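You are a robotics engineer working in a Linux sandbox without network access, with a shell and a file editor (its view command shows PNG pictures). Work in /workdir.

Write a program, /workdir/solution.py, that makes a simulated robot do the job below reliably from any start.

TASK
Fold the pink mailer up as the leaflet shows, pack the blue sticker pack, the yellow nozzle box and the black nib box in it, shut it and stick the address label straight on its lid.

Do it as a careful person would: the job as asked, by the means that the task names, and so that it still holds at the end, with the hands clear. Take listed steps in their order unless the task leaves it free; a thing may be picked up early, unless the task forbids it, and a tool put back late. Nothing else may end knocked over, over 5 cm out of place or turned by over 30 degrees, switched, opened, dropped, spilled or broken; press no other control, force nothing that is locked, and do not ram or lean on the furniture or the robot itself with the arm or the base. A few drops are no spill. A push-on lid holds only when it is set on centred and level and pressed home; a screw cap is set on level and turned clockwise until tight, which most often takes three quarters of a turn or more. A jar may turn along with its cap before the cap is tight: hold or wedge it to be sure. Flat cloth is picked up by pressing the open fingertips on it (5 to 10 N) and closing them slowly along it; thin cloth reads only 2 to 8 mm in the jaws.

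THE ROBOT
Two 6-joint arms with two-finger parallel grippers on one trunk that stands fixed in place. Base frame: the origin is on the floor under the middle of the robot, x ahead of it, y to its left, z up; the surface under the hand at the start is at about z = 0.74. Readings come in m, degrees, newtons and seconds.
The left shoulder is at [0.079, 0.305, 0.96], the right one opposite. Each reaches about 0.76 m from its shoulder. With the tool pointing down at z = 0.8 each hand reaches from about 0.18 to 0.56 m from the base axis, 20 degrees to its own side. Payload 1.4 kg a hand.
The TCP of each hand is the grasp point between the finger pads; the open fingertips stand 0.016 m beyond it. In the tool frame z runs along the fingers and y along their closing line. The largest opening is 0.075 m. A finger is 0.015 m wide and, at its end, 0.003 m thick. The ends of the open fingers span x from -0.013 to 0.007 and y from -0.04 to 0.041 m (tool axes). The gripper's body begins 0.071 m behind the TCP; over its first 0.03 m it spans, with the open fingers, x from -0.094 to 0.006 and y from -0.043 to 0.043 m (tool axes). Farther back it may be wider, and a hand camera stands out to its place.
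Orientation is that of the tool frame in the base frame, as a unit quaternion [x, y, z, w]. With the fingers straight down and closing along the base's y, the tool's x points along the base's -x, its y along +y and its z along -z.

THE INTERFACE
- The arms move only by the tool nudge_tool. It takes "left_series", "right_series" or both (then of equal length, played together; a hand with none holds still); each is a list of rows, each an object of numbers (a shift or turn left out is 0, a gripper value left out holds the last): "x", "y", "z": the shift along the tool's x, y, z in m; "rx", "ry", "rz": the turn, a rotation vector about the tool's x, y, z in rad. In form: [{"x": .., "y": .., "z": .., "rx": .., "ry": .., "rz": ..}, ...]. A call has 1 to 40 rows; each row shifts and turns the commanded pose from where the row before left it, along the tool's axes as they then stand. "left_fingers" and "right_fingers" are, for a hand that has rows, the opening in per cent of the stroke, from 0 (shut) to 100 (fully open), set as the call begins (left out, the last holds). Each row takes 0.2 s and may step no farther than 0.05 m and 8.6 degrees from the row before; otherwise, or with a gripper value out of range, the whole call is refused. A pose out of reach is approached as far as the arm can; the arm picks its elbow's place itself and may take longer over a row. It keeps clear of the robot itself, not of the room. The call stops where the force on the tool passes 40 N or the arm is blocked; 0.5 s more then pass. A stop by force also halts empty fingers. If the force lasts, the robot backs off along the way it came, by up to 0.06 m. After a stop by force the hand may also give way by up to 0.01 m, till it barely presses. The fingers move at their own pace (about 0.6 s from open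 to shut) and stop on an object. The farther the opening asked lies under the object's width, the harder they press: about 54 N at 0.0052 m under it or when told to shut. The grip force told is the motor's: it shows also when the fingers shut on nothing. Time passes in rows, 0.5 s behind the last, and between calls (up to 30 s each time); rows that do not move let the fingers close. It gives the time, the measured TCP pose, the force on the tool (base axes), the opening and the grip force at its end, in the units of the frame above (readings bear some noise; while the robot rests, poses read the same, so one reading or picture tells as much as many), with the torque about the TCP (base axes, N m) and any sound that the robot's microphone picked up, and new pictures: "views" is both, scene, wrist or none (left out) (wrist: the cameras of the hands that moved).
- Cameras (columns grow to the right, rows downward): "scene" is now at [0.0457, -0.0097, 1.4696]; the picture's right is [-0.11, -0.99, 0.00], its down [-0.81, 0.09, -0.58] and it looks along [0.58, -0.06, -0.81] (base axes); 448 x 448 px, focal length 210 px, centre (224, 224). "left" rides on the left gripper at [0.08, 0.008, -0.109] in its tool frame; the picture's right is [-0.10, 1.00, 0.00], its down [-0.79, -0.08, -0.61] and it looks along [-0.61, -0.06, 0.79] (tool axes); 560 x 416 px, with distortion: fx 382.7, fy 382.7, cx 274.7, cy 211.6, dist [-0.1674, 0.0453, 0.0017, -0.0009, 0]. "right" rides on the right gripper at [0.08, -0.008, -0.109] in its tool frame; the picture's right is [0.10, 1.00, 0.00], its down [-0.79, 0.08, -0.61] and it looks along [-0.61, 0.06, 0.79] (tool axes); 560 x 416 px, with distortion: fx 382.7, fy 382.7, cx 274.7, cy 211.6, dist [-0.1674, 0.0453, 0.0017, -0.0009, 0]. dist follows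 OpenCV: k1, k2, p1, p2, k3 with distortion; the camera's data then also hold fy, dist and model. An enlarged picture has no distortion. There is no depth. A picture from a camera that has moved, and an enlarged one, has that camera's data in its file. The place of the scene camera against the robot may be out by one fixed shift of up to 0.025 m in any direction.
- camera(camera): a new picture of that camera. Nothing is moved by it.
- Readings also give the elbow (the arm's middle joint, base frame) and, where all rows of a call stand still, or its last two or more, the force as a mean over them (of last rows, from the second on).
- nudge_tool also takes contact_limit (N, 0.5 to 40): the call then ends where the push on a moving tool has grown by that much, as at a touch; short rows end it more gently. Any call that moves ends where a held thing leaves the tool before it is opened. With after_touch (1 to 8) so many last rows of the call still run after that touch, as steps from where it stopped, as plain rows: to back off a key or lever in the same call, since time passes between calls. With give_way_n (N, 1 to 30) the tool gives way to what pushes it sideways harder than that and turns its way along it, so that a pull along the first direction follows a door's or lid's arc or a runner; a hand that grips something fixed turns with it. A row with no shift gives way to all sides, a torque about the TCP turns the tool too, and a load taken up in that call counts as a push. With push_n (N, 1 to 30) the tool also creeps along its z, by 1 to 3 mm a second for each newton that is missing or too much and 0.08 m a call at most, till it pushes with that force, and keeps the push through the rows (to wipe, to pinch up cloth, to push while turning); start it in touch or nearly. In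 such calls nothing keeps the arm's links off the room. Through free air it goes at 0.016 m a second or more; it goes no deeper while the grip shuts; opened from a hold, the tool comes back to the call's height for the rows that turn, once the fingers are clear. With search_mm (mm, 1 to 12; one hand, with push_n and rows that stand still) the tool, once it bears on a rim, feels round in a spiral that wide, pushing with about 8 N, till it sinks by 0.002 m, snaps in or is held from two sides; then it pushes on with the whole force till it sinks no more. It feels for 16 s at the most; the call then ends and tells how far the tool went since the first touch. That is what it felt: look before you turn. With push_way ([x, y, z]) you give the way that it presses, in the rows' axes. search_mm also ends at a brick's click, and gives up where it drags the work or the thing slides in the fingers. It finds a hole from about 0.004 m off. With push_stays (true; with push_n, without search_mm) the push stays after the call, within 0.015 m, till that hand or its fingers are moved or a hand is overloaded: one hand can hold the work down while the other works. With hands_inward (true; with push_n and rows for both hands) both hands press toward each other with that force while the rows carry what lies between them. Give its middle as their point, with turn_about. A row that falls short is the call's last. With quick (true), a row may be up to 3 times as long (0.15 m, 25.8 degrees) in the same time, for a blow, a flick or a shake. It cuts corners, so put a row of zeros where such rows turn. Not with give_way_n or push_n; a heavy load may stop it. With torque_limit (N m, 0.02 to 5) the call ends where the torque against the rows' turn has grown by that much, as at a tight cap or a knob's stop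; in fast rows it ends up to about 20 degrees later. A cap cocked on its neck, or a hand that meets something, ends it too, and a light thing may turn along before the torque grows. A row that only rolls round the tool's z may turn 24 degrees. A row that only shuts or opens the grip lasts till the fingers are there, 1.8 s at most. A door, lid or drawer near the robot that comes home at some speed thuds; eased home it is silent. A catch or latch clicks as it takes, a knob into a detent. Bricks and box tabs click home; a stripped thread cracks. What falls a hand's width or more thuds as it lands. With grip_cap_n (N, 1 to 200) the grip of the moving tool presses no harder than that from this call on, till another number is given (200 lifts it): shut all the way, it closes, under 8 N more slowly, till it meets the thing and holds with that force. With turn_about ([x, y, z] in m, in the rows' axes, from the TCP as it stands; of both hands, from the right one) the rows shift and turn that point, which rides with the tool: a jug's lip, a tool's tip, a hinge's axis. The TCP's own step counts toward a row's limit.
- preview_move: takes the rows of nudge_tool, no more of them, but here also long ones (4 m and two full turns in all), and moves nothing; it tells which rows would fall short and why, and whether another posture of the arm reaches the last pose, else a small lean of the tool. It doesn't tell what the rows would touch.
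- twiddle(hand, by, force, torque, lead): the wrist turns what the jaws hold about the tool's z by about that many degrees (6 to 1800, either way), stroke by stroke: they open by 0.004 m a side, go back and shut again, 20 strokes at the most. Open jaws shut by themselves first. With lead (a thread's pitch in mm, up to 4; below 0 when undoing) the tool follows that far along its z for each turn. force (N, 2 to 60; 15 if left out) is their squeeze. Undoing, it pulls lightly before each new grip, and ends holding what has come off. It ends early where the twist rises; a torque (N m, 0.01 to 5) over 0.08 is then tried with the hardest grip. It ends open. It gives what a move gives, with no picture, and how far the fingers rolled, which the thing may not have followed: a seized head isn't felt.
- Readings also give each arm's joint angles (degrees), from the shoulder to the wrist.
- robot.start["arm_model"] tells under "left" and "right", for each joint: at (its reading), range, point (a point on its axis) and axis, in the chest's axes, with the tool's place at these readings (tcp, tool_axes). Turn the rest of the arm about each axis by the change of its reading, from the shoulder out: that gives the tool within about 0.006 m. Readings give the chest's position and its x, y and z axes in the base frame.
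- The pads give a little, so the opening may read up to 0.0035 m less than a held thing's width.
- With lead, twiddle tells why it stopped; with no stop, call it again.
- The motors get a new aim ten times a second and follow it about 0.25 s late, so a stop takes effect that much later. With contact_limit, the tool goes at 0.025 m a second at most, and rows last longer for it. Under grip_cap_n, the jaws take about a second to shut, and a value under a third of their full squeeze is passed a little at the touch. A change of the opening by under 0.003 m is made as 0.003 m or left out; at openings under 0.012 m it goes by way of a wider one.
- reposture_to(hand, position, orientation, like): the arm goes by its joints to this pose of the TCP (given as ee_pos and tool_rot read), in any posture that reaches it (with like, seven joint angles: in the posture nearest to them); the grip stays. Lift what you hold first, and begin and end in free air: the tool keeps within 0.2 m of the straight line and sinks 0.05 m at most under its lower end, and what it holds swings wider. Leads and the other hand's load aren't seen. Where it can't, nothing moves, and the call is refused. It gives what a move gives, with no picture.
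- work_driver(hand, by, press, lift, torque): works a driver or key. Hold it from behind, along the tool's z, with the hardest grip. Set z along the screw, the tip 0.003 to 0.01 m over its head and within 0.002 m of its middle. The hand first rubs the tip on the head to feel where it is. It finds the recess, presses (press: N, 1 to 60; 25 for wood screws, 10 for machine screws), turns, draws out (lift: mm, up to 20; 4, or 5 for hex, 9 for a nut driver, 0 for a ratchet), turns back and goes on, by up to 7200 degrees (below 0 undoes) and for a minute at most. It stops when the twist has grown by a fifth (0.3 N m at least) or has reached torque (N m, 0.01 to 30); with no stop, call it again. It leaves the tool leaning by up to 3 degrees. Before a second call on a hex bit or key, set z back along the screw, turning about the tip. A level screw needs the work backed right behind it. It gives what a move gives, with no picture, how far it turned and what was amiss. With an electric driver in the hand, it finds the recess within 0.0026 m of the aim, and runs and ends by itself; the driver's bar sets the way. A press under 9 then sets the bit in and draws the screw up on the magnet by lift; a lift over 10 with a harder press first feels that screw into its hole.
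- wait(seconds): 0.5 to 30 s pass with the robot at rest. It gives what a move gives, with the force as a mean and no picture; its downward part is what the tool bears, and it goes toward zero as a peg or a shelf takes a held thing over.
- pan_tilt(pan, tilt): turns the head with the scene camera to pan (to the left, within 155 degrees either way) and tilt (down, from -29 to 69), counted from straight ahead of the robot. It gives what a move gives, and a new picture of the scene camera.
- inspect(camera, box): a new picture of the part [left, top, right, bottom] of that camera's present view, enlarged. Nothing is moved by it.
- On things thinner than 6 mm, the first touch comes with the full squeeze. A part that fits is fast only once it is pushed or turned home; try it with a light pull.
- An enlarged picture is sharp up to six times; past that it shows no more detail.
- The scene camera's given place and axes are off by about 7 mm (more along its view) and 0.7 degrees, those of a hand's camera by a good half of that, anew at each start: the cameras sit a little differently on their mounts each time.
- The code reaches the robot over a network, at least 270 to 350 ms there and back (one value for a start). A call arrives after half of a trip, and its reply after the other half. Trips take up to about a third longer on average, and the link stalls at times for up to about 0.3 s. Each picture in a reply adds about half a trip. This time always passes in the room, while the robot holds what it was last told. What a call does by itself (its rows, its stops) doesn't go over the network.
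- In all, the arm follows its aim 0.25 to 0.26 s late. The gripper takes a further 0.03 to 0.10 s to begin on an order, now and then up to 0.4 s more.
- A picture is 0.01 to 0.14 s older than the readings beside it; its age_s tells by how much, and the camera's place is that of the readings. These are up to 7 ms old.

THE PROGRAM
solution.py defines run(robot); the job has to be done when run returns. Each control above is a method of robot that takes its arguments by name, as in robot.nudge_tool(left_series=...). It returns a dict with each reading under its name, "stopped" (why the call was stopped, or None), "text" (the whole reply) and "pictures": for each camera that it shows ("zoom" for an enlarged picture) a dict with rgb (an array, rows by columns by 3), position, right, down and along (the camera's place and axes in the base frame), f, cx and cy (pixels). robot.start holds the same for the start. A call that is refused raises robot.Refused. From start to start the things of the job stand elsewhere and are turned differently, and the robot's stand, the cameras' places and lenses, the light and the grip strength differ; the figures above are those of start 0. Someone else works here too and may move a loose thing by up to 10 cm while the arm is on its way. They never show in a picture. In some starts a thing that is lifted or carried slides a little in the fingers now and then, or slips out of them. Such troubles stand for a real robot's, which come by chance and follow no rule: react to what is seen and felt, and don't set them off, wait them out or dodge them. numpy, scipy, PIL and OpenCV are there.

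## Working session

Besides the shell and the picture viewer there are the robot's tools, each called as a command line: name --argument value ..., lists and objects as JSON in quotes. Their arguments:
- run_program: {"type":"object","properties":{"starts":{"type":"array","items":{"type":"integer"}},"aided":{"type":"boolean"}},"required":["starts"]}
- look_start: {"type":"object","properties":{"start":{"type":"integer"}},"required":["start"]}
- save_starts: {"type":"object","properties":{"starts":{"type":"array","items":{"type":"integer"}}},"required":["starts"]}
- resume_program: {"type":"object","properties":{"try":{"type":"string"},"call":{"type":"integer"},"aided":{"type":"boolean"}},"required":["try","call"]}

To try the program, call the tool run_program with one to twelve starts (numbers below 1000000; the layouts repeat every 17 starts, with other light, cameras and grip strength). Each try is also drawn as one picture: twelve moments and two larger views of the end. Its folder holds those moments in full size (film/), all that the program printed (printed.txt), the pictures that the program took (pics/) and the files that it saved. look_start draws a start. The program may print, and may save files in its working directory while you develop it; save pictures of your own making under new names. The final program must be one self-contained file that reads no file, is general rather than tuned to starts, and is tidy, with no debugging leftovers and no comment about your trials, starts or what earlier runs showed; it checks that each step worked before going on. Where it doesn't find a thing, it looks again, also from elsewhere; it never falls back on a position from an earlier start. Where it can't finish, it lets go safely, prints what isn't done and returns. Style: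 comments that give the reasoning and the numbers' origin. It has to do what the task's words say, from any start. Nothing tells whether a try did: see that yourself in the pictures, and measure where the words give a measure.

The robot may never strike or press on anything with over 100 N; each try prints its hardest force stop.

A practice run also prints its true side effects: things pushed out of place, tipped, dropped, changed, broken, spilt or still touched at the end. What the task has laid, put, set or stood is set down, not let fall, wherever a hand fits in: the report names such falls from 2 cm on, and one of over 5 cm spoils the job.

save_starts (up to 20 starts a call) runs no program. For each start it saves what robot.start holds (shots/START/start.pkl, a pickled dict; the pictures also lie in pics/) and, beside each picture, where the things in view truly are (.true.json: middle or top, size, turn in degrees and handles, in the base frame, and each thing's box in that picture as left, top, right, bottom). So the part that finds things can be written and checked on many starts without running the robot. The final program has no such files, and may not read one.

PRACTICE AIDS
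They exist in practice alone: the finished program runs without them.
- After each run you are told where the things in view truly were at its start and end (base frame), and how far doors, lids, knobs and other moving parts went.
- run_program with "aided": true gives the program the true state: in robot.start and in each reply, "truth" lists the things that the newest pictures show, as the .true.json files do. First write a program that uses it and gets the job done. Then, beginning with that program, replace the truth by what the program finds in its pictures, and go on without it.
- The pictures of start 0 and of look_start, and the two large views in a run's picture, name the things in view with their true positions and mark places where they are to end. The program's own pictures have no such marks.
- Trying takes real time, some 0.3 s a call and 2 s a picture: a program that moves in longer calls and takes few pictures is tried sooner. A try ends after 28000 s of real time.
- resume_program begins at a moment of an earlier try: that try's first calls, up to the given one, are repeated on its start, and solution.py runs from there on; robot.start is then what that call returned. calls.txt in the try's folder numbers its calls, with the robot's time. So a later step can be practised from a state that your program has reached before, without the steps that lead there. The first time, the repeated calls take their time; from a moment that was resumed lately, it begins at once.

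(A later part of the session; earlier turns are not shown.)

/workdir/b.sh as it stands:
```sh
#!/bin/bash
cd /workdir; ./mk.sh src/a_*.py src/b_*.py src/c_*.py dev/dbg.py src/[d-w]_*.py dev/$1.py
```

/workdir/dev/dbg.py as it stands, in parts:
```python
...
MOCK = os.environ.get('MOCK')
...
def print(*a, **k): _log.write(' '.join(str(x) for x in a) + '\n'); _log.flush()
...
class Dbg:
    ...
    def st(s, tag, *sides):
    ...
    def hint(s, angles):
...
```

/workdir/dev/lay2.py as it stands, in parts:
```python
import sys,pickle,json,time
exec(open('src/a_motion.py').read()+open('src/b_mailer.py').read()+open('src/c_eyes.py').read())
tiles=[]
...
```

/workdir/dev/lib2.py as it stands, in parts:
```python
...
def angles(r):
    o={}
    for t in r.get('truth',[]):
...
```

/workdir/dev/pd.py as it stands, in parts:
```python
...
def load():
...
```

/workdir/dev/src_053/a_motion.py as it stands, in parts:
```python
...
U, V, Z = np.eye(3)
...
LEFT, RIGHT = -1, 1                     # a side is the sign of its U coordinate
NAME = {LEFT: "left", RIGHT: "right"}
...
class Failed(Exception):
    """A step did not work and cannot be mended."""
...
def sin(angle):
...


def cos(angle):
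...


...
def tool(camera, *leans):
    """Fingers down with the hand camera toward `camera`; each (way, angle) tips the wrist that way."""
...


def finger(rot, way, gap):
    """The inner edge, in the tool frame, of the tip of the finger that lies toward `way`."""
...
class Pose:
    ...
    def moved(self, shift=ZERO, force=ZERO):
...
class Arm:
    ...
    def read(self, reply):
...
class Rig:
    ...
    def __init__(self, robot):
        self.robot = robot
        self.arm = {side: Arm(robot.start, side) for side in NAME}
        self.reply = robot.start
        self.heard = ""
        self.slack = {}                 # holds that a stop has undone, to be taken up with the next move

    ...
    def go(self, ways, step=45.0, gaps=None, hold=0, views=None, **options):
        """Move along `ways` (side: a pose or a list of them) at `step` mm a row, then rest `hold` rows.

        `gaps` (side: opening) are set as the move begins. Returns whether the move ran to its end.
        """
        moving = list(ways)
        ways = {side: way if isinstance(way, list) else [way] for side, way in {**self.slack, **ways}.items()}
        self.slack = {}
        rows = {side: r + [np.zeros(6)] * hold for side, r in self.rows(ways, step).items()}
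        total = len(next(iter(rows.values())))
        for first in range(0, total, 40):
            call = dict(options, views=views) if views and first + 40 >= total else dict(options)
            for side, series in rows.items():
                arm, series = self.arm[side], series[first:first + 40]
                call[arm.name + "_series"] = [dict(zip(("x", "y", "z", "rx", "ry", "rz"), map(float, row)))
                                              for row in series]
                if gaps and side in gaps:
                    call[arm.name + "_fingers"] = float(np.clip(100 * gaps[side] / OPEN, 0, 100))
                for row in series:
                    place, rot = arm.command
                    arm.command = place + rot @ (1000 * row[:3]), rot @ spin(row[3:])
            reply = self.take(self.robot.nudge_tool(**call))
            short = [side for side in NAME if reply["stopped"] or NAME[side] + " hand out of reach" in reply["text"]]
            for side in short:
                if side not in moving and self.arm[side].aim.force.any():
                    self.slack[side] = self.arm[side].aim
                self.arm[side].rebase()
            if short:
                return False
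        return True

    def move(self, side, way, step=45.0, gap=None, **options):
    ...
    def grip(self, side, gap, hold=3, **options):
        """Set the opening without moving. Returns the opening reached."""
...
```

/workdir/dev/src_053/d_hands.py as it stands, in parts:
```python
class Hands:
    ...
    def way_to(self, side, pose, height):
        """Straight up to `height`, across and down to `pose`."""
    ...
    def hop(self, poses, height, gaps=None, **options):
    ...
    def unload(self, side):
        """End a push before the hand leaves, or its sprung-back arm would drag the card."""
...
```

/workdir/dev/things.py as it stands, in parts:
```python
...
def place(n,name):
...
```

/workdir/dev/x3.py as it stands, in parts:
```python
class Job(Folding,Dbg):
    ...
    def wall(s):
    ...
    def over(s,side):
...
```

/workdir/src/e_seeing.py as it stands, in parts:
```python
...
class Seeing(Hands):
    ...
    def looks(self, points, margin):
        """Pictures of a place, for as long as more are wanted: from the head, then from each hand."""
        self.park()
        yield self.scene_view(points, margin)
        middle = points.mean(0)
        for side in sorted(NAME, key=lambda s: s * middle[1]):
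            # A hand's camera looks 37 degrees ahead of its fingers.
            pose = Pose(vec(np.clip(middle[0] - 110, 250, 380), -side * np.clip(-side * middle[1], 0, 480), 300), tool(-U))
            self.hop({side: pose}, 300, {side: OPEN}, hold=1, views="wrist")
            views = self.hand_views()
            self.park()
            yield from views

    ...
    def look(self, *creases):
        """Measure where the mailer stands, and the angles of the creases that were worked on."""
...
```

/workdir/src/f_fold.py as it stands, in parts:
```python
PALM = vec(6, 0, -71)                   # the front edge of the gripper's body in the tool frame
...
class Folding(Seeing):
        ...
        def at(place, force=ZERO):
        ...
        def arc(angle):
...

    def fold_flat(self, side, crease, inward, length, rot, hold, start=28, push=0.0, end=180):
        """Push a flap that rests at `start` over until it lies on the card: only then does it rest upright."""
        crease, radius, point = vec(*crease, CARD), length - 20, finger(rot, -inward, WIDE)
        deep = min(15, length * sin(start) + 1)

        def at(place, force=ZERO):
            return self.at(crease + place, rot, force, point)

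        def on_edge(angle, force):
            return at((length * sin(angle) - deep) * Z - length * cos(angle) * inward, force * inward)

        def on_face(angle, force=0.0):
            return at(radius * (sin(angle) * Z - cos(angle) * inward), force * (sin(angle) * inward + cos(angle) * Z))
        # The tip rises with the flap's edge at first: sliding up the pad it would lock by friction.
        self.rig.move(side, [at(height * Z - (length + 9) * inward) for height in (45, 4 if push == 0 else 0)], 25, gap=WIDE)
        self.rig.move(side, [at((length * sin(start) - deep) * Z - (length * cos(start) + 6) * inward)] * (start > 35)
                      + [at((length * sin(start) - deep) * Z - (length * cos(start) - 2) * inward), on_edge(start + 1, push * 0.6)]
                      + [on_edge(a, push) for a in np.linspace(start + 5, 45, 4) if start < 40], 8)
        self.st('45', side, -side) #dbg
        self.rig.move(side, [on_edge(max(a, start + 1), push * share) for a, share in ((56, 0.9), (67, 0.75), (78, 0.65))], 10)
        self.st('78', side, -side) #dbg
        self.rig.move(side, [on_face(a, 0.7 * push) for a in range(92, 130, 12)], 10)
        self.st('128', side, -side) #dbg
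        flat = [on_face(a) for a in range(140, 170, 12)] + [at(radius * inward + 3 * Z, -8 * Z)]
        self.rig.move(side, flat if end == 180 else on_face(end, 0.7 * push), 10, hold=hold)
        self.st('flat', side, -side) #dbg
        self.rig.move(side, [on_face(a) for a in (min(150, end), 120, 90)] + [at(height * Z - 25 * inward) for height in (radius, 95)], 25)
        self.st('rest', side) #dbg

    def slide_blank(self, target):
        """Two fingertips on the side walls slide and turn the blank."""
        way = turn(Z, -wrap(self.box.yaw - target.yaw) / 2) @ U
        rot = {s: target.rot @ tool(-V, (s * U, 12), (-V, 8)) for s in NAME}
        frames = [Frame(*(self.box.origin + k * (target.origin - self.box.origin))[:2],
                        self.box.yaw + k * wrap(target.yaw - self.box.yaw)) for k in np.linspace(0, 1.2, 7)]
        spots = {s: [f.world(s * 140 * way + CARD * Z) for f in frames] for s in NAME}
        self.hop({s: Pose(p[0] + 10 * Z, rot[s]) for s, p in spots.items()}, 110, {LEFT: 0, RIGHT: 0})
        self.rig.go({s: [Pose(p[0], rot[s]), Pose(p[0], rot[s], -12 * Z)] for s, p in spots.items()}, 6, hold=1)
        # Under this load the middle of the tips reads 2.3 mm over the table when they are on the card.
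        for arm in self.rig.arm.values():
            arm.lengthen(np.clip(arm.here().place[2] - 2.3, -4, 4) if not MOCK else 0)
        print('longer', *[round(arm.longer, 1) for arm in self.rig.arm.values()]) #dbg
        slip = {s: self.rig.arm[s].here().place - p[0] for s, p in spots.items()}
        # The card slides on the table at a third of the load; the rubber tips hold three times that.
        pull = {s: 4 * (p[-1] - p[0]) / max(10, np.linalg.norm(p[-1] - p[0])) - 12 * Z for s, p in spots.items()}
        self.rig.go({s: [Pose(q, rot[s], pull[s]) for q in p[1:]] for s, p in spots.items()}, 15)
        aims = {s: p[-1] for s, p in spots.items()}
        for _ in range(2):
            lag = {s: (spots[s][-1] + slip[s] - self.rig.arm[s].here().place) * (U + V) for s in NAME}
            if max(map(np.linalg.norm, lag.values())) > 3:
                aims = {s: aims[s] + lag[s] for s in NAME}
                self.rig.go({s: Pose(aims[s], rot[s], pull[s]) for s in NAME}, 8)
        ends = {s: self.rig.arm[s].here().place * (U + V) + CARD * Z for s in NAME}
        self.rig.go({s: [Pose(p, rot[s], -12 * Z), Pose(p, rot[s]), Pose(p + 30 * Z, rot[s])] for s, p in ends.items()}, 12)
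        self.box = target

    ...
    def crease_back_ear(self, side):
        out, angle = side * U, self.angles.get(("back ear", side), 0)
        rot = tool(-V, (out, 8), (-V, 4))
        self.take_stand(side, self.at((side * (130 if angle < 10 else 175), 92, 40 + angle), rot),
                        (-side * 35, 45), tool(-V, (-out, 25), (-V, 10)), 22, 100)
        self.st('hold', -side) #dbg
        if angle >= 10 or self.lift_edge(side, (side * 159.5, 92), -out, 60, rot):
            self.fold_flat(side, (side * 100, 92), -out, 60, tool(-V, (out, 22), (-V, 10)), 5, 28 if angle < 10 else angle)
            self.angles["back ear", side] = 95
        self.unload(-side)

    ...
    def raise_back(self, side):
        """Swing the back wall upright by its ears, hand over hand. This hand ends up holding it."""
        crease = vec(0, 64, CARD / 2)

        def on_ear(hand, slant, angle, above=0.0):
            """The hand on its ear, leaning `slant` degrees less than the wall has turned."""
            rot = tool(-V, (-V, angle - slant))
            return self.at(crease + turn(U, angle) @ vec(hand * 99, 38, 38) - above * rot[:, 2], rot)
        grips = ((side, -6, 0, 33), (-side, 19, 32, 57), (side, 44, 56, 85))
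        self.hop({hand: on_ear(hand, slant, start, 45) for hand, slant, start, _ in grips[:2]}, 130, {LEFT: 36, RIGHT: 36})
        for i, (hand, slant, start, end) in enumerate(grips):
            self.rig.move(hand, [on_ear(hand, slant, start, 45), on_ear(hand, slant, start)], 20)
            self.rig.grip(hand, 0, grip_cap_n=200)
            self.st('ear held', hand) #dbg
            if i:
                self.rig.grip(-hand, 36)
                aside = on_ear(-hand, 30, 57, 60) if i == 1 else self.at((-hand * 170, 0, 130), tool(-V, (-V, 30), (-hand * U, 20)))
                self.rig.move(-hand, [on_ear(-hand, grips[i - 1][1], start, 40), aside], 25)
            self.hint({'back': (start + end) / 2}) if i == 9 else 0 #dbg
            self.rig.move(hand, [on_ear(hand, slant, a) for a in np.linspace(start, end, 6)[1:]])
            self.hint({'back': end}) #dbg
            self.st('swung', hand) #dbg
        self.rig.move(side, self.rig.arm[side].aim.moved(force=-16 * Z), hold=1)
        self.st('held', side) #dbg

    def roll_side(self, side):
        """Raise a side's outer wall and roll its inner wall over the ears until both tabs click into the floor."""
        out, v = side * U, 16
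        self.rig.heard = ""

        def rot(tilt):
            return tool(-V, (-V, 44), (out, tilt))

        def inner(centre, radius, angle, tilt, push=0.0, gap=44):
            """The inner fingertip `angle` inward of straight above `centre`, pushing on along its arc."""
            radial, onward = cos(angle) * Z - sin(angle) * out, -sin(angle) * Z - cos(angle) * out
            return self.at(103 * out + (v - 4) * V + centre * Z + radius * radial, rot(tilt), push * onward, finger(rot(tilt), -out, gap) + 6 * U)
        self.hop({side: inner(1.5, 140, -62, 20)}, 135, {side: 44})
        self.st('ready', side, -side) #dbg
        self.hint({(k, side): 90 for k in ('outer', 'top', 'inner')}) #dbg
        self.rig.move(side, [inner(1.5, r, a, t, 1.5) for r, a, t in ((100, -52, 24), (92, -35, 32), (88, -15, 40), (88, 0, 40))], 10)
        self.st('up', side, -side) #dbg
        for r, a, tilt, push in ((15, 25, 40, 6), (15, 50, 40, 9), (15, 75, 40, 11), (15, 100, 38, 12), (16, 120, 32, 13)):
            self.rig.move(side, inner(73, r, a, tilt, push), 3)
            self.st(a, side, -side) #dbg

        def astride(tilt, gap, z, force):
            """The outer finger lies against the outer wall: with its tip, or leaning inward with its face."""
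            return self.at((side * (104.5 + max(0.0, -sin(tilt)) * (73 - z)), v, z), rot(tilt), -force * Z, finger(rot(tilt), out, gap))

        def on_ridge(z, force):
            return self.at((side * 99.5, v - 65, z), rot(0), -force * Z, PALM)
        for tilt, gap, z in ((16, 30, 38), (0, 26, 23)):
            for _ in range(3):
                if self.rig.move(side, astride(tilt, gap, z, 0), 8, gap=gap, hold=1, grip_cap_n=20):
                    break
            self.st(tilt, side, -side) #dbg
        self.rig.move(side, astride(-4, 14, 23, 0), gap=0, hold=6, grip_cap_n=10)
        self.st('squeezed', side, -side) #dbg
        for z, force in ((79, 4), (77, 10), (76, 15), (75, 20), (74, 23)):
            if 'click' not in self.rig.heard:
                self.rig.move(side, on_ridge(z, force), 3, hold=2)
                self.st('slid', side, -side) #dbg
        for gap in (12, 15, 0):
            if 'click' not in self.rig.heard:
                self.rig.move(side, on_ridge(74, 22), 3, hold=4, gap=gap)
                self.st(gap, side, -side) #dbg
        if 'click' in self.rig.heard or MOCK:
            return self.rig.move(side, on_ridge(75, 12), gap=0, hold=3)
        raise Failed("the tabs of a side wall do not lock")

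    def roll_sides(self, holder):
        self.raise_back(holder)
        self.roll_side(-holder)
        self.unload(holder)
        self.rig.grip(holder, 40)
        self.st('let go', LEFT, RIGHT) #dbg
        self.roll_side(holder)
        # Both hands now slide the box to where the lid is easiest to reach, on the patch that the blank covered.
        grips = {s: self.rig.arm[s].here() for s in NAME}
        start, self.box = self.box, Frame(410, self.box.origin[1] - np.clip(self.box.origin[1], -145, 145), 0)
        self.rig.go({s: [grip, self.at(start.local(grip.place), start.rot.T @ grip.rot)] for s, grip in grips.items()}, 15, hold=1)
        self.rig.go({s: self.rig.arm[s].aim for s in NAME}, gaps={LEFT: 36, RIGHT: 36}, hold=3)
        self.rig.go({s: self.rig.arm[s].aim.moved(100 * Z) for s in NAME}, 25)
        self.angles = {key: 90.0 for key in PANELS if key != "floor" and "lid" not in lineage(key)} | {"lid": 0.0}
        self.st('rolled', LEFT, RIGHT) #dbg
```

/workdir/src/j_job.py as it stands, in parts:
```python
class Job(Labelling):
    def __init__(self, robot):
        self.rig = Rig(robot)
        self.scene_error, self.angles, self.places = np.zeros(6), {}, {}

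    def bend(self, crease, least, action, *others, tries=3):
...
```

```bash
cd /workdir; python3 - <<'E'
import re
p='src/f_fold.py'; s=open(p).read()
old=s[s.index("        self.rig.move(side, [at((length * sin(start) - deep) * Z - (length * cos(start) + 6) * inward)] * (start > 35)"):s.index("        self.st('45', side, -side) #dbg")]
new='''        low = (length * sin(start) - deep) * Z - length * cos(start) * inward
        rise = [on_edge(a, push) for a in np.linspace(start + 5, 45, 4)] if start < 40 else []
        self.rig.move(side, [at(low - 6 * inward), at(low + 2 * inward), on_edge(start + 1, push * 0.6)] + rise, 8)
'''
s=s.replace(old,new)
s=s.replace("def fold_flat(self, side, crease, inward, length, rot, hold, start=28, push=0.0, end=180):","def fold_flat(self, side, crease, inward, length, rot, hold, start, push=0.0, end=180):")
s=s.replace("5, 28 if angle < 10 else angle)","5, max(16, angle - 8))")
old=s[s.index("    def roll_side(self, side):"):s.index("        # Both hands now slide the box")]
new='''    def roll_side(self, side):
        """Raise a side's outer wall and roll its inner wall over the ears until both tabs click into the floor."""
        out, v = side * U, 28
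        self.rig.heard = ""

        def rot(tilt):
            return tool(-V, (-V, 44), (out, tilt))

        def inner(centre, radius, angle, tilt, push=0.0, gap=44):
            """The inner fingertip `angle` inward of straight above `centre`, pushing on along its arc."""
            radial, onward = cos(angle) * Z - sin(angle) * out, -sin(angle) * Z - cos(angle) * out
            return self.at(103 * out + (v - 12) * V + centre * Z + radius * radial, rot(tilt), push * onward, finger(rot(tilt), -out, gap) + 6 * U)

        def astride(tilt, gap, z, force):
            """The outer finger lies against the outer wall: with its tip, or leaning inward with its face."""
            return self.at((side * (104.5 + max(0.0, -sin(tilt)) * (73 - z)), v, z), rot(tilt), -force * Z, finger(rot(tilt), out, gap))

        def on_ridge(z, force):
            return self.at((side * 99.5, v - 65, z), rot(0), -force * Z, PALM)

        def locked():
            return "click" in self.rig.heard or MOCK and self.mock_click
        self.hop({side: inner(1.5, 140, -62, 20)}, 135, {side: 44})
        self.st('ready', side, -side); self.mock_click = False #dbg
        self.hint({(k, side): 90 for k in ('outer', 'top', 'inner')}) #dbg
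        self.rig.move(side, [inner(1.5, r, a, t, 1.5) for r, a, t in ((100, -52, 24), (92, -35, 32), (88, -15, 40), (88, 0, 40))], 10)
        self.st('up', side, -side) #dbg
        self.rig.move(side, [inner(73, r, a, tilt, push) for r, a, tilt, push in
                             ((15, 25, 40, 6), (15, 50, 40, 9), (15, 75, 40, 11), (15, 100, 38, 12), (16, 120, 32, 13))], 2.5, hold=2)
        self.st(120, side, -side) #dbg
        for tilt, gap, z, force in ((16, 30, 38, 5), (0, 26, 23, 2)):
            for _ in range(4):
                if self.rig.move(side, astride(tilt, gap, z, force), 8, gap=gap, hold=1, grip_cap_n=20):
                    break
            self.st(tilt, side, -side) #dbg
        self.rig.move(side, astride(-4, 14, 23, 0), gap=0, hold=6, grip_cap_n=10)
        self.st('squeezed', side, -side) #dbg
        for z, force, gap in ((78, 8, 0), (76, 15, 0), (75, 20, 0), (74, 23, 0), (74, 22, 12), (74, 22, 15), (74, 22, 0), (74, 22, 12)):
            self.rig.move(side, on_ridge(z, force), 3, hold=3, gap=gap)
            self.st(gap, side, -side); self.mock_click = force == 23 #dbg
            if locked():
                self.rig.move(side, on_ridge(75, 12), gap=0, hold=3)
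                return True
        self.rig.move(side, on_ridge(80, 0), gap=44, hold=2)
        self.rig.move(side, [astride(0, 44, 80, 0), inner(1.5, 140, -30, 20)], 15)
        self.angles.update({("outer", side): 45, ("top", side): 35, ("inner", side): 60})
        return False

    def lock_side(self, side):
        """Roll a side while the other hand holds the box; if it does not lock, see where the box has got to."""
        self.holder = -side
        for _ in range(3):
            if self.roll_side(side):
                self.holder = None
                return self.angles.update({(name, side): 90 for name in ("outer", "top", "inner", "front ear", "back ear")})
            self.look(("outer", side), ("inner", side))
        raise Failed(f"the {NAME[side]} wall does not lock")

    def roll_sides(self, holder):
        self.raise_back(holder)
        self.angles["back"] = 86
        self.lock_side(-holder)
        self.unload(holder)
        self.rig.grip(holder, 40)
        self.st('let go', LEFT, RIGHT) #dbg
        self.lock_side(holder)
'''
s=s.replace(old,new)
open(p,'w').write(s)

p='src/e_seeing.py'; s=open(p).read()
s=s.replace("for s in NAME}\n        ways = {s: self.way_to(s, pose, 120)","for s in NAME if s != self.holder}\n        ways = {s: self.way_to(s, pose, 120)")
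s=s.replace("for side in sorted(NAME, key=lambda s: s * middle[1]):","for side in sorted(NAME, key=lambda s: s * middle[1]) if self.holder is None else ():")
open(p,'w').write(s)
p='src/j_job.py'; s=open(p).read()
s=s.replace("self.scene_error, self.angles, self.places = np.zeros(6), {}, {}","self.scene_error, self.angles, self.places = np.zeros(6), {}, {}\n        self.holder = None              # the hand that has to stay on the mailer during a look")
open(p,'w').write(s)
E
./b.sh x5; cat dev/mockall.sh; Q=1 python3 dev/mock.py 7 376,-106,0 2>&1 | tail -40 | cut -c1-180
```

```text
for a in "0 366,-52,0" "1 366,2,0" "2 366,-70,-4" "3 366,-40,0" "4 406,-10,0" "5 366,-82,0" "6 366,-178,-8" "7 366,-112,0" "8 366,-76,0" "9 370,-76,0" "10 366,-52,-4" "11 366,56,4" "12 366,-4,-4" "13 366,-28,0" "14 366,2,0" "15 366,-94,0" "16 366,-142,0"; do echo $a; done | xargs -P2 -L1 bash -c 'Q=1 python3 dev/mock.py $0 $1 > /tmp/mock_$0.txt 2>&1'
for n in $(seq 0 16); do echo "-- $n: $(awk '/^  /{printf "[%s]%s;",h,$0; next} /FAILED|Error/{print} {h=$(NF-1)" "$NF}' /tmp/mock_$n.txt)"; done
find the mailer
lay it out
station (array([ 200., -650.]), array([1000.,  650.])) [ 376. -106.    0.] 0.0
longer 0.0 0.0
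fold the front wall
fold the left front ear
fold the right front ear
fold the left back ear
fold the right back ear
raise the left side
raise the right side
lock the side walls
pack the goods
fold the right wing
fold the left wing
fold the tuck
shut the lid
stick the label on
time 646
```

resume_program --try "055_start7" --call 143 --aided true

```text
start 7: the program ran to its end; ended at 549 s after 72 calls; force stops 2, the hardest at 41 N; side effects: mo box right back ear is still touched; mo box right dust is still touched; picture: runs/056_start7/film.png
truly, at the start (base frame, m): pink mailer middle [0.413, -0.044, 0.741], turned -105.0 degrees; blue sticker pack middle [0.563, -0.487, 0.756], turned 86.0 degrees; pink mailer inside top [0.417, -0.046, 0.743], turned -105.0 degrees; yellow nozzle box middle [0.478, -0.48, 0.756], turned 86.0 degrees; black nib box middle [0.648, -0.494, 0.756], turned 86.0 degrees; address label middle [0.404, 0.274, 0.815], turned -82.0 degrees; pink mailer right inner wall middle [0.356, -0.253, 0.741], turned to 0.0 degrees (shut 90.0, open 0.0); label feeder middle [0.442, 0.279, 0.777], turned -82.0 degrees; pink mailer right wall top middle [0.366, -0.216, 0.741], turned to 0.0 degrees (shut 90.0, open 0.0); pink mailer right front ear middle [0.284, -0.143, 0.741], turned to -0.0 degrees (shut 90.0, open 0.0); pink mailer right outer wall middle [0.377, -0.179, 0.741], turned to 0.0 degrees (shut 90.0, open 0.0); pink mailer right back ear middle [0.474, -0.194, 0.741], turned to 0.0 degrees (shut 90.0, open 0.0); pink mailer left inner wall middle [0.469, 0.164, 0.741], turned to 0.0 degrees (shut 90.0, open 0.0); pink mailer left front ear middle [0.352, 0.105, 0.741], turned to -0.0 degrees (shut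 90.0, open 0.0); pink mailer front wall middle [0.317, -0.019, 0.741], turned to 0.0 degrees (shut 90.0, open 0.0); pink mailer left wall top middle [0.459, 0.127, 0.741], turned to 0.0 degrees (shut 90.0, open 0.0)
truly, at the end (base frame, m): pink mailer middle [0.405, -0.101, 0.741], turned -112.0 degrees; blue sticker pack middle [0.563, -0.487, 0.756], turned 86.0 degrees; pink mailer inside top [0.408, -0.103, 0.743], turned -112.0 degrees; yellow nozzle box middle [0.478, -0.48, 0.756], turned 86.0 degrees; black nib box middle [0.648, -0.494, 0.756], turned 86.0 degrees; address label middle [0.404, 0.274, 0.815], turned -82.0 degrees; pink mailer right back ear middle [0.397, -0.217, 0.775], turned to 69.7 degrees (shut 90.0, open 0.0); pink mailer right outer wall middle [0.352, -0.23, 0.743], turned to 2.3 degrees (shut 90.0, open 0.0); pink mailer right front ear middle [0.329, -0.177, 0.78], turned to 92.7 degrees (shut 90.0, open 0.0); pink mailer right wall top middle [0.338, -0.266, 0.745], turned to 14.0 degrees (shut 90.0, open 0.0); pink mailer right lid wing middle [0.42, -0.236, 0.875], turned to -2.2 degrees (shut 90.0, open 0.0); pink mailer right inner wall middle [0.325, -0.298, 0.761], turned to 9.0 degrees (shut 90.0, open 0.0); pink mailer back wall middle [0.463, -0.125, 0.777], turned to 91.5 degrees (shut 90.0, open 0.0); pink mailer front wall middle [0.34, -0.075, 0.776], turned to 80.6 degrees (shut 90.0, open 0.0); pink mailer lid middle [0.464, -0.125, 0.875], turned to -3.2 degrees (shut 90.0, open 0.0); pink mailer left back ear middle [0.474, -0.022, 0.775], turned to 90.0 degrees (shut 90.0, open 0.0)
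truly, parts that move: pink mailer right inner wall turns from 90 (shut) to 0 (open) degrees: 0 at the start, 0 to 24.7 on the way, 9 at the end; pink mailer right wall top turns from 90 (shut) to 0 (open) degrees: 0 at the start, 0 to 32.2 on the way, 14 at the end; pink mailer right front ear turns from 90 (shut) to 0 (open) degrees: -0 at the start, -8.8 to 172 on the way, 92.7 at the end; pink mailer right outer wall turns from 90 (shut) to 0 (open) degrees: 0 at the start, 0 to 92.3 on the way, 2.3 at the end; pink mailer right back ear turns from 90 (shut) to 0 (open) degrees: 0 at the start, 0 to 172 on the way, 69.7 at the end; pink mailer left inner wall turns from 90 (shut) to 0 (open) degrees: 0 at the start, 0 to 119.5 on the way, 107 at the end; pink mailer left front ear turns from 90 (shut) to 0 (open) degrees: -0 at the start, -8.8 to 172 on the way, 90 at the end; pink mailer front wall turns from 90 (shut) to 0 (open) degrees: 0 at the start, 0 to 139.3 on the way, 80.6 at the end
```

```bash
cd /workdir; cut -c1-190 runs/056*/log.txt
```

```text
resumed after raise the right side 0.30000000000001137
[146]earheld r(101,105,38.2)F(-0,1,2)g2 Rbe=89
[147]swung r(101,80,54.5)F(-0,-0,11)g2 bW=31
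[149]earheld l(-99,74,55.7)F(1,1,2)g2 Lbe=91
[152]swung l(-98,51,55.5)F(5,4,-0)g2  |1,-2 y-1 t0
[154]earheld r(101,56,52.7)F(-0,1,1)g2  |1,-2 y-1 t0
[157]swung r(101,37,43.7)F(-1,0,6)g2 bW=85 |1,3 y0 t0
[158]held r(102,33,40.5)F(-1,-1,15)g2  |1,3 y0 t1
[159]ready l(-225,16,70.5)F(1,-1,2)g44 r(102,33,40.6)F(-1,1,11)g2  |1,3 y0 t1
[160]up l(-100,17,93.6)F(-2,-2,2)g44 r(102,33,40.5)F(-0,0,12)g2 Lo=86 |1,3 y0 t1
[161]120 l(-91,16,68.1)F(-3,-6,16)g45 r(102,33,40.6)F(0,1,11)g2 Lbe=112 Lfe=100 Li=32 Lo=91 Lt=73 |1,3 y0 t0
  !! 162 stopped in row 5 (left hand): the held thing left the tool; the commanded pose is now the measured one
[163]16 l(-104,28,37.1)F(0,2,4)g30 r(104,25,38.2)F(2,1,10)g2 Lbe=91 Lfe=89 Li=79 Lo=89 Lt=72 Rbe=86 Ro=42 |1,8 y-5 t0
[164]0 l(-104,27,23.9)F(-4,-1,8)g24 r(104,25,38.0)F(2,2,10)g2 Lfe=92 Li=97 Lo=90 Lt=69 |1,8 y-5 t0
[165]squeezed l(-103,28,24.2)F(-3,-2,5)g17 r(104,25,38.0)F(2,1,10)g2 Li=104 Ro=40 |1,8 y-5 t0
[166]0 l(-98,-37,80.7)F(1,1,17)g14 r(104,25,37.9)F(2,2,9)g2 Lbe=90 Lfe=90 Lt=71 |1,8 y-5 t0
[167]0 l(-99,-37,79.3)F(-3,-5,25)g14 r(104,25,37.8)F(2,3,10)g2  |1,8 y-5 t0
[168]0 l(-101,-38,76.4)F(-2,-4,28)g14 r(104,25,37.8)F(2,1,10)g2  |1,8 y-5 t0
[169]0 l(-102,-40,73.6)F(1,0,30)g14 r(104,25,37.8)F(2,2,9)g2  |1,8 y-5 t0
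[170]12 l(-102,-40,73.8)F(-2,-2,29)g14 r(104,25,37.8)F(1,1,10)g2  |1,8 y-5 t0
[171]15 l(-102,-39,74.2)F(-1,-4,28)g15 r(104,25,37.8)F(1,2,8)g2 Ro=39 |1,8 y-5 t0
[172]0 l(-101,-39,74.5)F(-3,-3,28)g13 r(104,25,37.7)F(1,2,9)g2 Lbe=92 Li=106 Lt=69 |1,8 y-5 t0
[173]12 l(-101,-39,74.5)F(-3,-3,28)g13 r(104,25,37.7)F(1,1,9)g2  |1,8 y-5 t0
[177]look Lbe=90 bW=90 |1,-1 y-0 t0
    seen [ 385. -105.] y-4.8 moved [-1.  9.] share 0.53 outerL:51 innerL:61 !innerR:21/9
[178]ready l(-226,13,65.8)F(-1,-3,2)g44 r(102,24,37.8)F(0,2,10)g2 Lo=51 Lt=40 |1,-1 y-0 t0
[179]up l(-101,14,92.3)F(-5,-5,4)g44 r(103,24,37.7)F(1,2,11)g2 Li=63 Lo=61 Ro=36
[180]120 l(-81,6,66.7)F(2,-7,18)g44 r(103,24,37.6)F(1,1,10)g2 Lfe=114 Li=78 Lo=79 Lt=34 |2,-0 y-0 t0
[181]16 l(-92,40,55.2)F(-8,-10,24)g41 r(112,24,37.5)F(3,6,6)g4 Lfe=131 Li=91 Lo=88 Lt=21 Ro=19 |8,16 y-9 t0
  !! 182 stopped in row 4 (left hand): the force on the tool passed its limit at 40 N 
[183]0 l(-90,59,56.2)F(-6,-5,26)g35 r(119,25,38.4)F(7,7,4)g4 Lbe=113 Lfe=116 Li=99 Lo=91 Lt=17 Rbe=80 Ro=13 |11,26 y-13 t0
[184]squeezed l(-86,60,58.0)F(-3,-2,23)g35 r(119,25,38.5)F(7,6,6)g4 Lfe=113 Li=102 |11,26 y-13 t0
[185]0 l(-83,-13,100.7)F(-3,-2,23)g34 r(119,24,38.3)F(6,5,6)g4 Lbe=111 Lfe=111 Lt=20 |11,26 y-13 t0
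[186]0 l(-99,-35,77.6)F(-0,1,19)g22 r(108,21,37.6)F(2,3,8)g3 Lbe=93 Lfe=92 Li=94 Lt=75 Ro=10 |0,13 y-8 t0
[187]0 l(-100,-36,75.8)F(-1,3,25)g22 r(108,21,37.5)F(2,3,6)g3  |0,12 y-8 t0
[188]0 l(-100,-37,73.0)F(-3,1,26)g20 r(108,21,37.5)F(4,2,8)g3  |0,12 y-8 t0
[189]12 l(-100,-37,73.4)F(-4,-1,25)g20 r(108,21,37.5)F(4,2,8)g3  |0,12 y-8 t0
[190]15 l(-100,-37,73.4)F(-4,-1,25)g20 r(108,21,37.5)F(3,2,8)g3  |0,12 y-8 t0
[191]0 l(-100,-37,73.4)F(-3,-2,26)g20 r(108,21,37.5)F(3,2,8)g3  |0,12 y-8 t0
[192]12 l(-100,-37,73.4)F(-3,-0,25)g20 r(108,21,37.4)F(3,4,8)g3  |0,12 y-8 t0
[196]look Lbe=90 Ro=6 |2,0 y0 t0
    seen [ 396. -103.] y-12.1 moved [-3. 11.] share 0.49 outerL:52 innerL:59 !outerR:24/6 !innerR:26/9
[197]ready l(-231,10,60.6)F(1,-0,2)g44 r(108,24,36.9)F(3,2,10)g3 Lo=52 Lt=44 |2,0 y0 t0
[198]up l(-104,5,80.1)F(-1,-2,1)g44 r(108,24,36.9)F(1,2,10)g3 Lfe=86 Li=64 Lo=55 |2,0 y0 t0
[199]120 l(-81,2,65.5)F(4,-4,15)g46 r(107,24,36.7)F(2,1,10)g3 Lfe=121 Li=73 Lo=78 Lt=39 |2,-1 y0 t0
[200]16 l(-100,40,51.6)F(-11,-11,25)g44 r(114,25,36.6)F(6,3,11)g3 Lfe=132 Li=92 Lo=85 Lt=21 Lw=-2 Rbe=73 Ro=2 |2,18 y-10 t0
  !! 201 stopped in row 4 (left hand): the force on the tool passed its limit at 41 N 
[202]0 l(-92,63,59.3)F(-7,-4,23)g40 r(118,26,36.6)F(7,-1,15)g3 Lbe=117 Lfe=122 Li=94 Lo=91 Rbe=68 |2,30 y-15 t0
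[203]squeezed l(-89,64,61.3)F(-2,-5,22)g40 r(118,26,36.6)F(8,-1,15)g3 Lfe=120 Li=96 |2,30 y-15 t0
[204]0 l(-86,-11,102.8)F(0,2,22)g40 r(118,26,36.6)F(8,0,16)g3 Lbe=112 |2,30 y-15 t0
[205]0 l(-88,-12,98.3)F(-3,-3,27)g40 r(118,26,36.6)F(7,-0,15)g4 Lfe=117 Li=97 |2,30 y-15 t0
[206]0 l(-87,-12,96.3)F(-3,-1,28)g39 r(118,26,36.6)F(7,-1,15)g4 Lfe=115 Lt=24 |2,30 y-15 t0
  !! 207 stopped in row 4 (left hand): the held thing left the tool; the commanded pose is now the measured one
[207]0 l(-103,35,22.6)F(-2,1,5)g24 r(110,33,41.3)F(1,0,0)g3 Lbe=90 Lfe=90 Li=118 Lt=54 Rbe=70 Ro=4 Rw=-2 |-4,26 y-11 t1
[208]12 l(-105,-37,73.0)F(-6,2,24)g18 r(112,27,37.9)F(5,6,7)g3 Lt=60 |-3,25 y-11 t1
[209]15 l(-105,-37,72.9)F(-5,2,23)g18 r(112,27,37.8)F(4,7,7)g3  |-3,25 y-11 t1
[210]0 l(-105,-37,72.8)F(-6,1,25)g18 r(112,27,37.7)F(4,6,6)g3  |-3,25 y-11 t1
[211]12 l(-105,-37,72.7)F(-5,1,25)g18 r(112,26,37.6)F(5,5,7)g3  |-3,25 y-11 t1
[215]look Ro=2 fW=81 lid=-3
    seen [ 415. -100.] y-22.2 moved [-7. 17.] share 0.61 outerL:50 innerL:60 !back earR:88/70
FAILED the left wall does not lock
```

```bash
cd /workdir; cat > dev/tr.py <<'E'
import pickle,sys,glob
d=glob.glob('/workdir/runs/%s*'%sys.argv[1])[0]; C=pickle.load(open(d+'/calls.pkl','rb')); a,b=map(int,sys.argv[2:4]); names=sys.argv[4:]
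for c in C:
    if a<=c['n']<=b and 'truth' in c['r']:
        T={t['name'][12:]:t for t in c['r']['truth']}
        print(c['n'],*[f"{n}={T[n]['now']:.1f}" if n in T else n+'=?' for n in names])
E
python3 dev/tr.py 056 157 177 'back wall' 'front wall' 'left wall top' 'left outer wall'; python3 dev/tr.py 055_start7 158 178 'back wall' 'front wall' 'left wall top' 'left outer wall'|awk 'NR%2'; ls runs/047_start9
```

```text
157 back wall=85.4 front wall=? left wall top=12.7 left outer wall=?
158 back wall=86.2 front wall=? left wall top=12.7 left outer wall=?
159 back wall=86.3 front wall=? left wall top=12.7 left outer wall=38.4
160 back wall=? front wall=? left wall top=13.7 left outer wall=86.5
161 back wall=? front wall=? left wall top=73.4 left outer wall=91.3
162 back wall=? front wall=? left wall top=71.8 left outer wall=88.3
163 back wall=? front wall=? left wall top=71.7 left outer wall=88.6
164 back wall=? front wall=? left wall top=69.3 left outer wall=90.4
165 back wall=? front wall=? left wall top=69.8 left outer wall=90.4
166 back wall=? front wall=? left wall top=70.7 left outer wall=89.6
167 back wall=? front wall=? left wall top=70.8 left outer wall=89.7
168 back wall=? front wall=? left wall top=70.8 left outer wall=89.7
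169 back wall=? front wall=? left wall top=70.7 left outer wall=89.6
170 back wall=? front wall=? left wall top=70.6 left outer wall=89.7
171 back wall=? front wall=? left wall top=70.0 left outer wall=90.0
172 back wall=? front wall=? left wall top=69.3 left outer wall=90.4
173 back wall=? front wall=? left wall top=69.3 left outer wall=90.4
174 back wall=? front wall=? left wall top=70.2 left outer wall=89.6
175 back wall=90.5 front wall=? left wall top=40.4 left outer wall=?
176 back wall=90.5 front wall=82.0 left wall top=? left outer wall=?
177 back wall=90.5 front wall=82.0 left wall top=? left outer wall=?
158 back wall=86.6 front wall=? left wall top=12.7 left outer wall=?
160 back wall=? front wall=? left wall top=13.7 left outer wall=86.6
162 back wall=? front wall=? left wall top=34.4 left outer wall=91.1
164 back wall=? front wall=? left wall top=74.0 left outer wall=90.6
166 back wall=? front wall=? left wall top=70.7 left outer wall=90.1
168 back wall=? front wall=? left wall top=71.7 left outer wall=90.5
170 back wall=? front wall=? left wall top=68.2 left outer wall=90.3
172 back wall=? front wall=? left wall top=68.4 left outer wall=90.2
174 back wall=? front wall=? left wall top=68.7 left outer wall=90.0
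176 back wall=? front wall=? left wall top=69.8 left outer wall=89.8
178 back wall=? front wall=? left wall top=68.8 left outer wall=90.4
calls.pkl
calls.txt
film
film.png
keep.pkl
log.txt
pics
printed.txt
solution.py
v_08_roll.png
v_09_open.png
```

View /workdir/runs/056_start7/film.png

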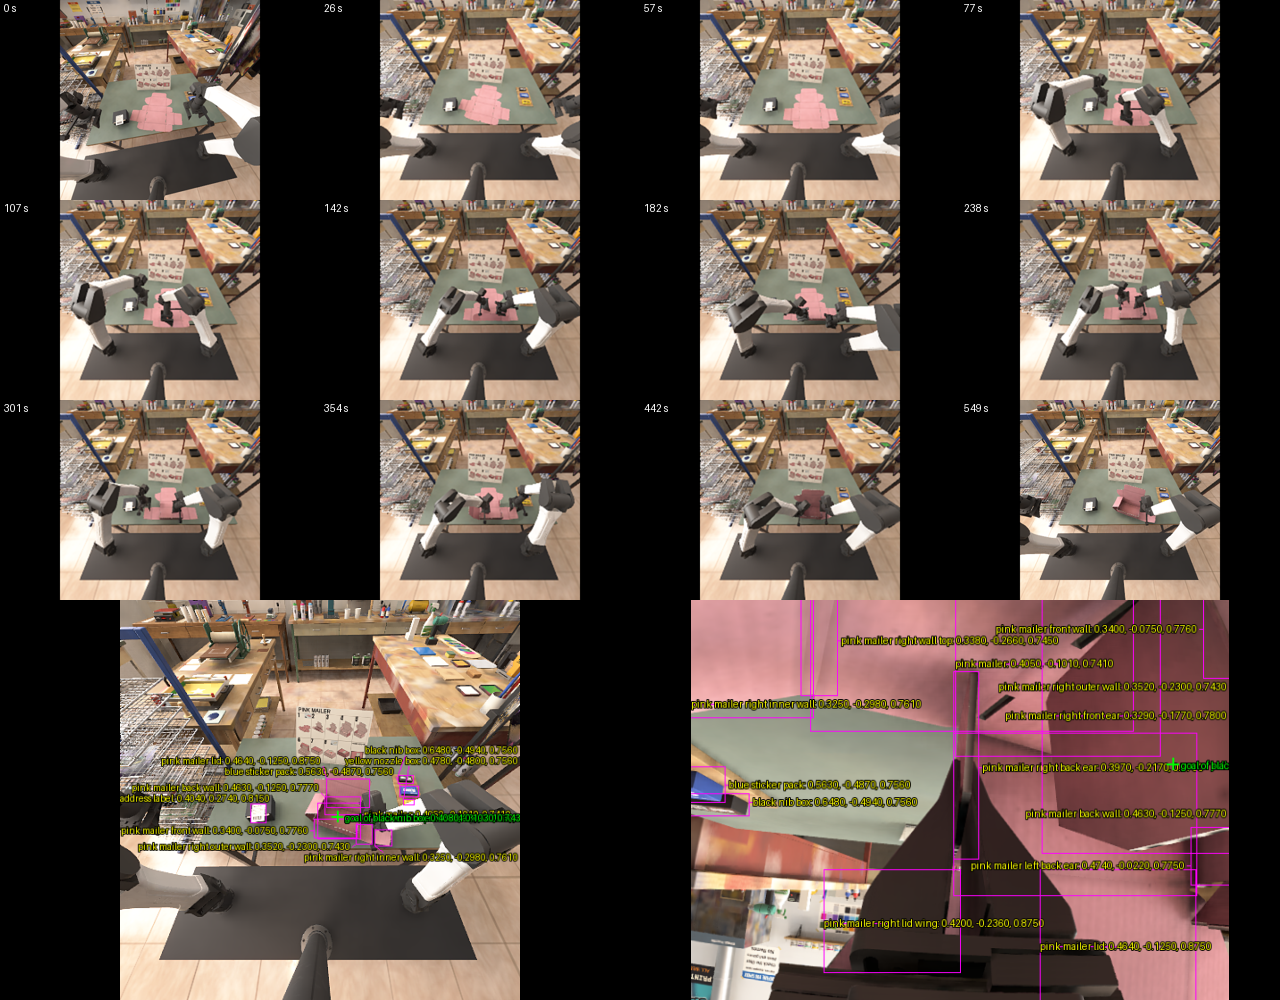

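```bash
cd /workdir; cat > dev/tr2.py <<'E'
import pickle,sys,glob,numpy as np
from scipy.spatial.transform import Rotation as R
d=glob.glob('/workdir/runs/%s*'%sys.argv[1])[0]; C=pickle.load(open(d+'/calls.pkl','rb')); a,b=map(int,sys.argv[2:4])
for c in C:
    if a<=c['n']<=b and 'truth' in c['r'] and 'right_tool_rot' in c['r']:
        T={t['name'][12:]:t for t in c['r']['truth']}; m=T['']; y=np.radians(m['yaw']); o=np.array(m['centre'])*1000
        def loc(n):
            if n not in T: return None
            p=np.array(T[n]['centre'])*1000-o; return np.round([p[0]*np.cos(y)+p[1]*np.sin(y),-p[0]*np.sin(y)+p[1]*np.cos(y),p[2]],1)
        z=R.from_quat(c['r']['right_tool_rot']).as_matrix()[:,2]
        print(c['n'],T.get('back wall',{}).get('now'),'lean',round(np.degrees(np.arctan2(z[0],-z[2])),1),'lid',loc('lid'),T.get('lid',{}).get('now'),'Rbe',loc('right back ear'),'Lfe',loc('left front ear'),len(T))
E
python3 dev/tr2.py 056 157 177 | awk 'NR<10||NR>15'; echo; python3 dev/tr2.py 047 1 14
```

```text
157 85.4 lean 39.1 lid None None Rbe [101.  37.  36.] Lfe None 16
158 86.2 lean 39.1 lid None None Rbe [101.  37.  34.] Lfe None 16
159 86.3 lean 39.2 lid None None Rbe [101.  37.  34.] Lfe None 16
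160 None lean 39.1 lid None None Rbe [101.  37.  34.] Lfe [-97. -40.  39.] 16
161 None lean 39.0 lid None None Rbe [101.  37.  37.] Lfe [-94. -40.  38.] 16
162 None lean 41.0 lid None None Rbe [101.7  37.2  37. ] Lfe [-100.4  -41.1   37. ] 16
163 None lean 37.7 lid None None Rbe [102.3  35.1  35. ] Lfe [-99.9 -39.9  38. ] 16
164 None lean 37.6 lid None None Rbe [102.3  35.1  35. ] Lfe [-98.9 -39.8  38. ] 16
165 None lean 37.6 lid None None Rbe [102.3  35.1  35. ] Lfe [-98.9 -39.8  38. ] 16
172 None lean 37.4 lid None None Rbe [102.3  35.1  35. ] Lfe [-98.9 -39.8  38. ] 16
173 None lean 37.4 lid None None Rbe [102.3  35.1  35. ] Lfe [-98.9 -39.8  38. ] 16
174 None lean 37.4 lid None None Rbe [102.3  35.1  35. ] Lfe [-99.9 -39.9  38. ] 16
175 90.5 lean 37.3 lid None None Rbe [102.2  36.   34. ] Lfe None 16
176 90.5 lean 37.3 lid [  0.5  63.3 134. ] -0.0 Rbe [102.2  36.   34. ] Lfe None 16
```

```bash
cd /workdir; python3 - <<'E'
p='src/f_fold.py'; s=open(p).read()
s=s.replace('''        """Swing the back wall upright by its ears, hand over hand. This hand ends up holding it."""''','''        """Swing the back wall upright by its ears, hand over hand. This hand ends up holding it.

        Returns its pose for each angle of the wall. The push on the ear keeps the floor flat on the table.
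        """''')
s=s.replace("(side, 44, 56, 85))","(side, 44, 56, 80))")
s=s.replace('''        self.rig.move(side, self.rig.arm[side].aim.moved(force=-16 * Z), hold=1)
        self.st('held', side) #dbg
''','''        self.rig.move(side, on_ear(side, 44, 80).moved(force=-14 * Z), hold=1)
        self.st('held', side) #dbg
        return lambda angle: on_ear(side, 44, angle).moved(force=-14 * Z)
''')
s=s.replace("def roll_side(self, side):","def roll_side(self, side, hold):")
s=s.replace("out, v = side * U, 28","arm, out, v = self.rig.arm[side], side * U, 24")
s=s.replace("(v - 12) * V + centre","(v - 2) * V + centre")
old=s[s.index("        for z, force, gap in ((78, 8, 0)"):s.index("        # Both hands now slide the box")]
new='''        # The palm rolls the ridge over. Fingers that have squeezed the wall flat must then let it slide down.
        # A back wall past 89 degrees is in the way of the ridge, and under 85 its ear is: so that angle is swept.
        for z, force, squeeze, back in ((77, 12, 10, 80), (75, 20, 10, 80), (74, 23, 10, 83), (74, 22, 0, 83), (74, 22, 0, 87),
                                        (76, 15, 35, 78), (74, 23, 0, 78), (74, 23, 0, 82), (74, 23, 0, 86), (74, 23, 20, 86), (74, 23, 0, 90)):
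            self.rig.go({side: on_ridge(z, force), -side: hold(back)}, 3, {side: 0 if squeeze else snug + 3.2}, 3, grip_cap_n=squeeze or 200)
            snug = arm.gap if squeeze else snug
            self.st((squeeze, back), side, -side); self.mock_click = force == 23 #dbg
            if locked():
                self.rig.move(side, on_ridge(75, 12), gap=0, hold=3, grip_cap_n=10)
                return lambda angle: on_ridge(75, 12)
        raise Failed(f"the tabs of the {NAME[side]} wall do not lock")

    def roll_sides(self, holder):
        hold = self.roll_side(-holder, self.raise_back(holder))
        self.unload(holder)
        self.rig.grip(holder, 40)
        self.st('let go', LEFT, RIGHT) #dbg
        self.roll_side(holder, hold)
'''
s=s.replace(old,new)
open(p,'w').write(s)
p='src/e_seeing.py'; s=open(p).read()
s=s.replace(" for s in NAME if s != self.holder}"," for s in NAME}").replace(" if self.holder is None else ():",":")
open(p,'w').write(s)
p='src/j_job.py'; s=open(p).read()
s=s.replace("\n        self.holder = None              # the hand that has to stay on the mailer during a look","")
open(p,'w').write(s)
E
./b.sh x5; Q=1 python3 dev/mock.py 7 376,-106,0 2>&1 | grep -v "^[a-z]" | cut -c1-180; grep -n "grip_cap_n" runs/056_start7/calls.txt | head -3 | cut -c1-200
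```

```text
(no output)
```

```bash
cd /workdir; python3 - <<'E'
import pickle
C=pickle.load(open('runs/056_start7/calls.pkl','rb'))
for c in C:
    if 158<=c['n']<=168: print(c['n'],[k for k in c['k']],c['k'].get('grip_cap_n'),c['r'].get('left_gripper_force'),c['r'].get('right_gripper_force'))
E
grep -n "grip_cap_n" src/*.py | grep "rig.go" | cut -c1-170
```

```text
158 ['right_series'] None 0.1 58.1
159 ['left_series', 'left_fingers'] None 0.1 57.9
160 ['left_series'] None 0.1 58.1
161 ['left_series'] None 3.3 57.8
162 ['grip_cap_n', 'left_series', 'left_fingers'] 20 2.0 58.4
163 ['grip_cap_n', 'right_series', 'left_series', 'left_fingers'] 20 1.3 20.6
164 ['grip_cap_n', 'left_series', 'left_fingers'] 20 1.5 20.5
165 ['grip_cap_n', 'left_series', 'left_fingers'] 10 8.1 19.6
166 ['left_series', 'left_fingers'] None 6.3 19.9
167 ['left_series', 'left_fingers'] None 11.0 20.1
168 ['left_series', 'left_fingers'] None 9.7 19.5
src/f_fold.py:286:            self.rig.go({side: on_ridge(z, force), -side: hold(back)}, 3, {side: 0 if squeeze else snug + 3.2}, 3, grip_cap_n=squeeze or 200)
src/h_lid.py:34:        self.rig.go({side: self.at(crease - 36 * out - 2 * V, rot), -side: hold}, 5, {side: 0}, hold=8, grip_cap_n=20)
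```

```bash
cd /workdir; python3 - <<'E'
p='src/a_motion.py'; s=open(p).read()
s=s.replace('''        moving = list(ways)
        ways = {side: way if isinstance(way, list) else [way] for side, way in {**self.slack, **ways}.items()}
        self.slack = {}
''','''        slack, self.slack = {side: pose for side, pose in self.slack.items() if side not in ways}, {}
        if slack:
            self.go(slack)
        ways = {side: way if isinstance(way, list) else [way] for side, way in ways.items()}
''')
s=s.replace("if side not in moving and self.arm","if side not in ways and self.arm")
s=s.replace("to be taken up with the next move","to be taken up before the next move")
open(p,'w').write(s)
p='src/f_fold.py'; s=open(p).read()
old=s[s.index("        for z, force, squeeze, back in ((77"):s.index("        raise Failed(f\"the tabs")]
new='''        for squeeze in (10, 35, 20):
            self.rig.move(side, astride(-4, 14, 23, 0) if squeeze == 10 else on_ridge(77, 8), gap=0, hold=6, grip_cap_n=squeeze)
            self.st('squeezed', side, -side) #dbg
            for z, force, loose, back in ((77, 12, 0, 80), (75, 20, 0, 81), (74, 23, 0, 83), (74, 22, 1, 83), (74, 22, 1, 87)):
                self.rig.go({side: on_ridge(z, force), -side: hold(back)}, 3, {side: snug + 3.2 if loose else 0}, hold=3)
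                snug = snug if loose else arm.gap
                self.st((loose, back), side, -side); self.mock_click = force == 23 #dbg
                if locked():
                    self.rig.move(side, on_ridge(75, 12), gap=0, hold=3, grip_cap_n=10)
                    return lambda angle: on_ridge(75, 12)
'''
s=s.replace(old,new)
s=s.replace('''        self.rig.move(side, astride(-4, 14, 23, 0), gap=0, hold=6, grip_cap_n=10)
        self.st('squeezed', side, -side) #dbg
        # The palm''','''        # The palm''')
open(p,'w').write(s)
E
./b.sh x5; Q=1 python3 dev/mock.py 7 376,-106,0 2>&1 | grep -v "^[a-z]" | cut -c1-180
```

```text
(no output)
```

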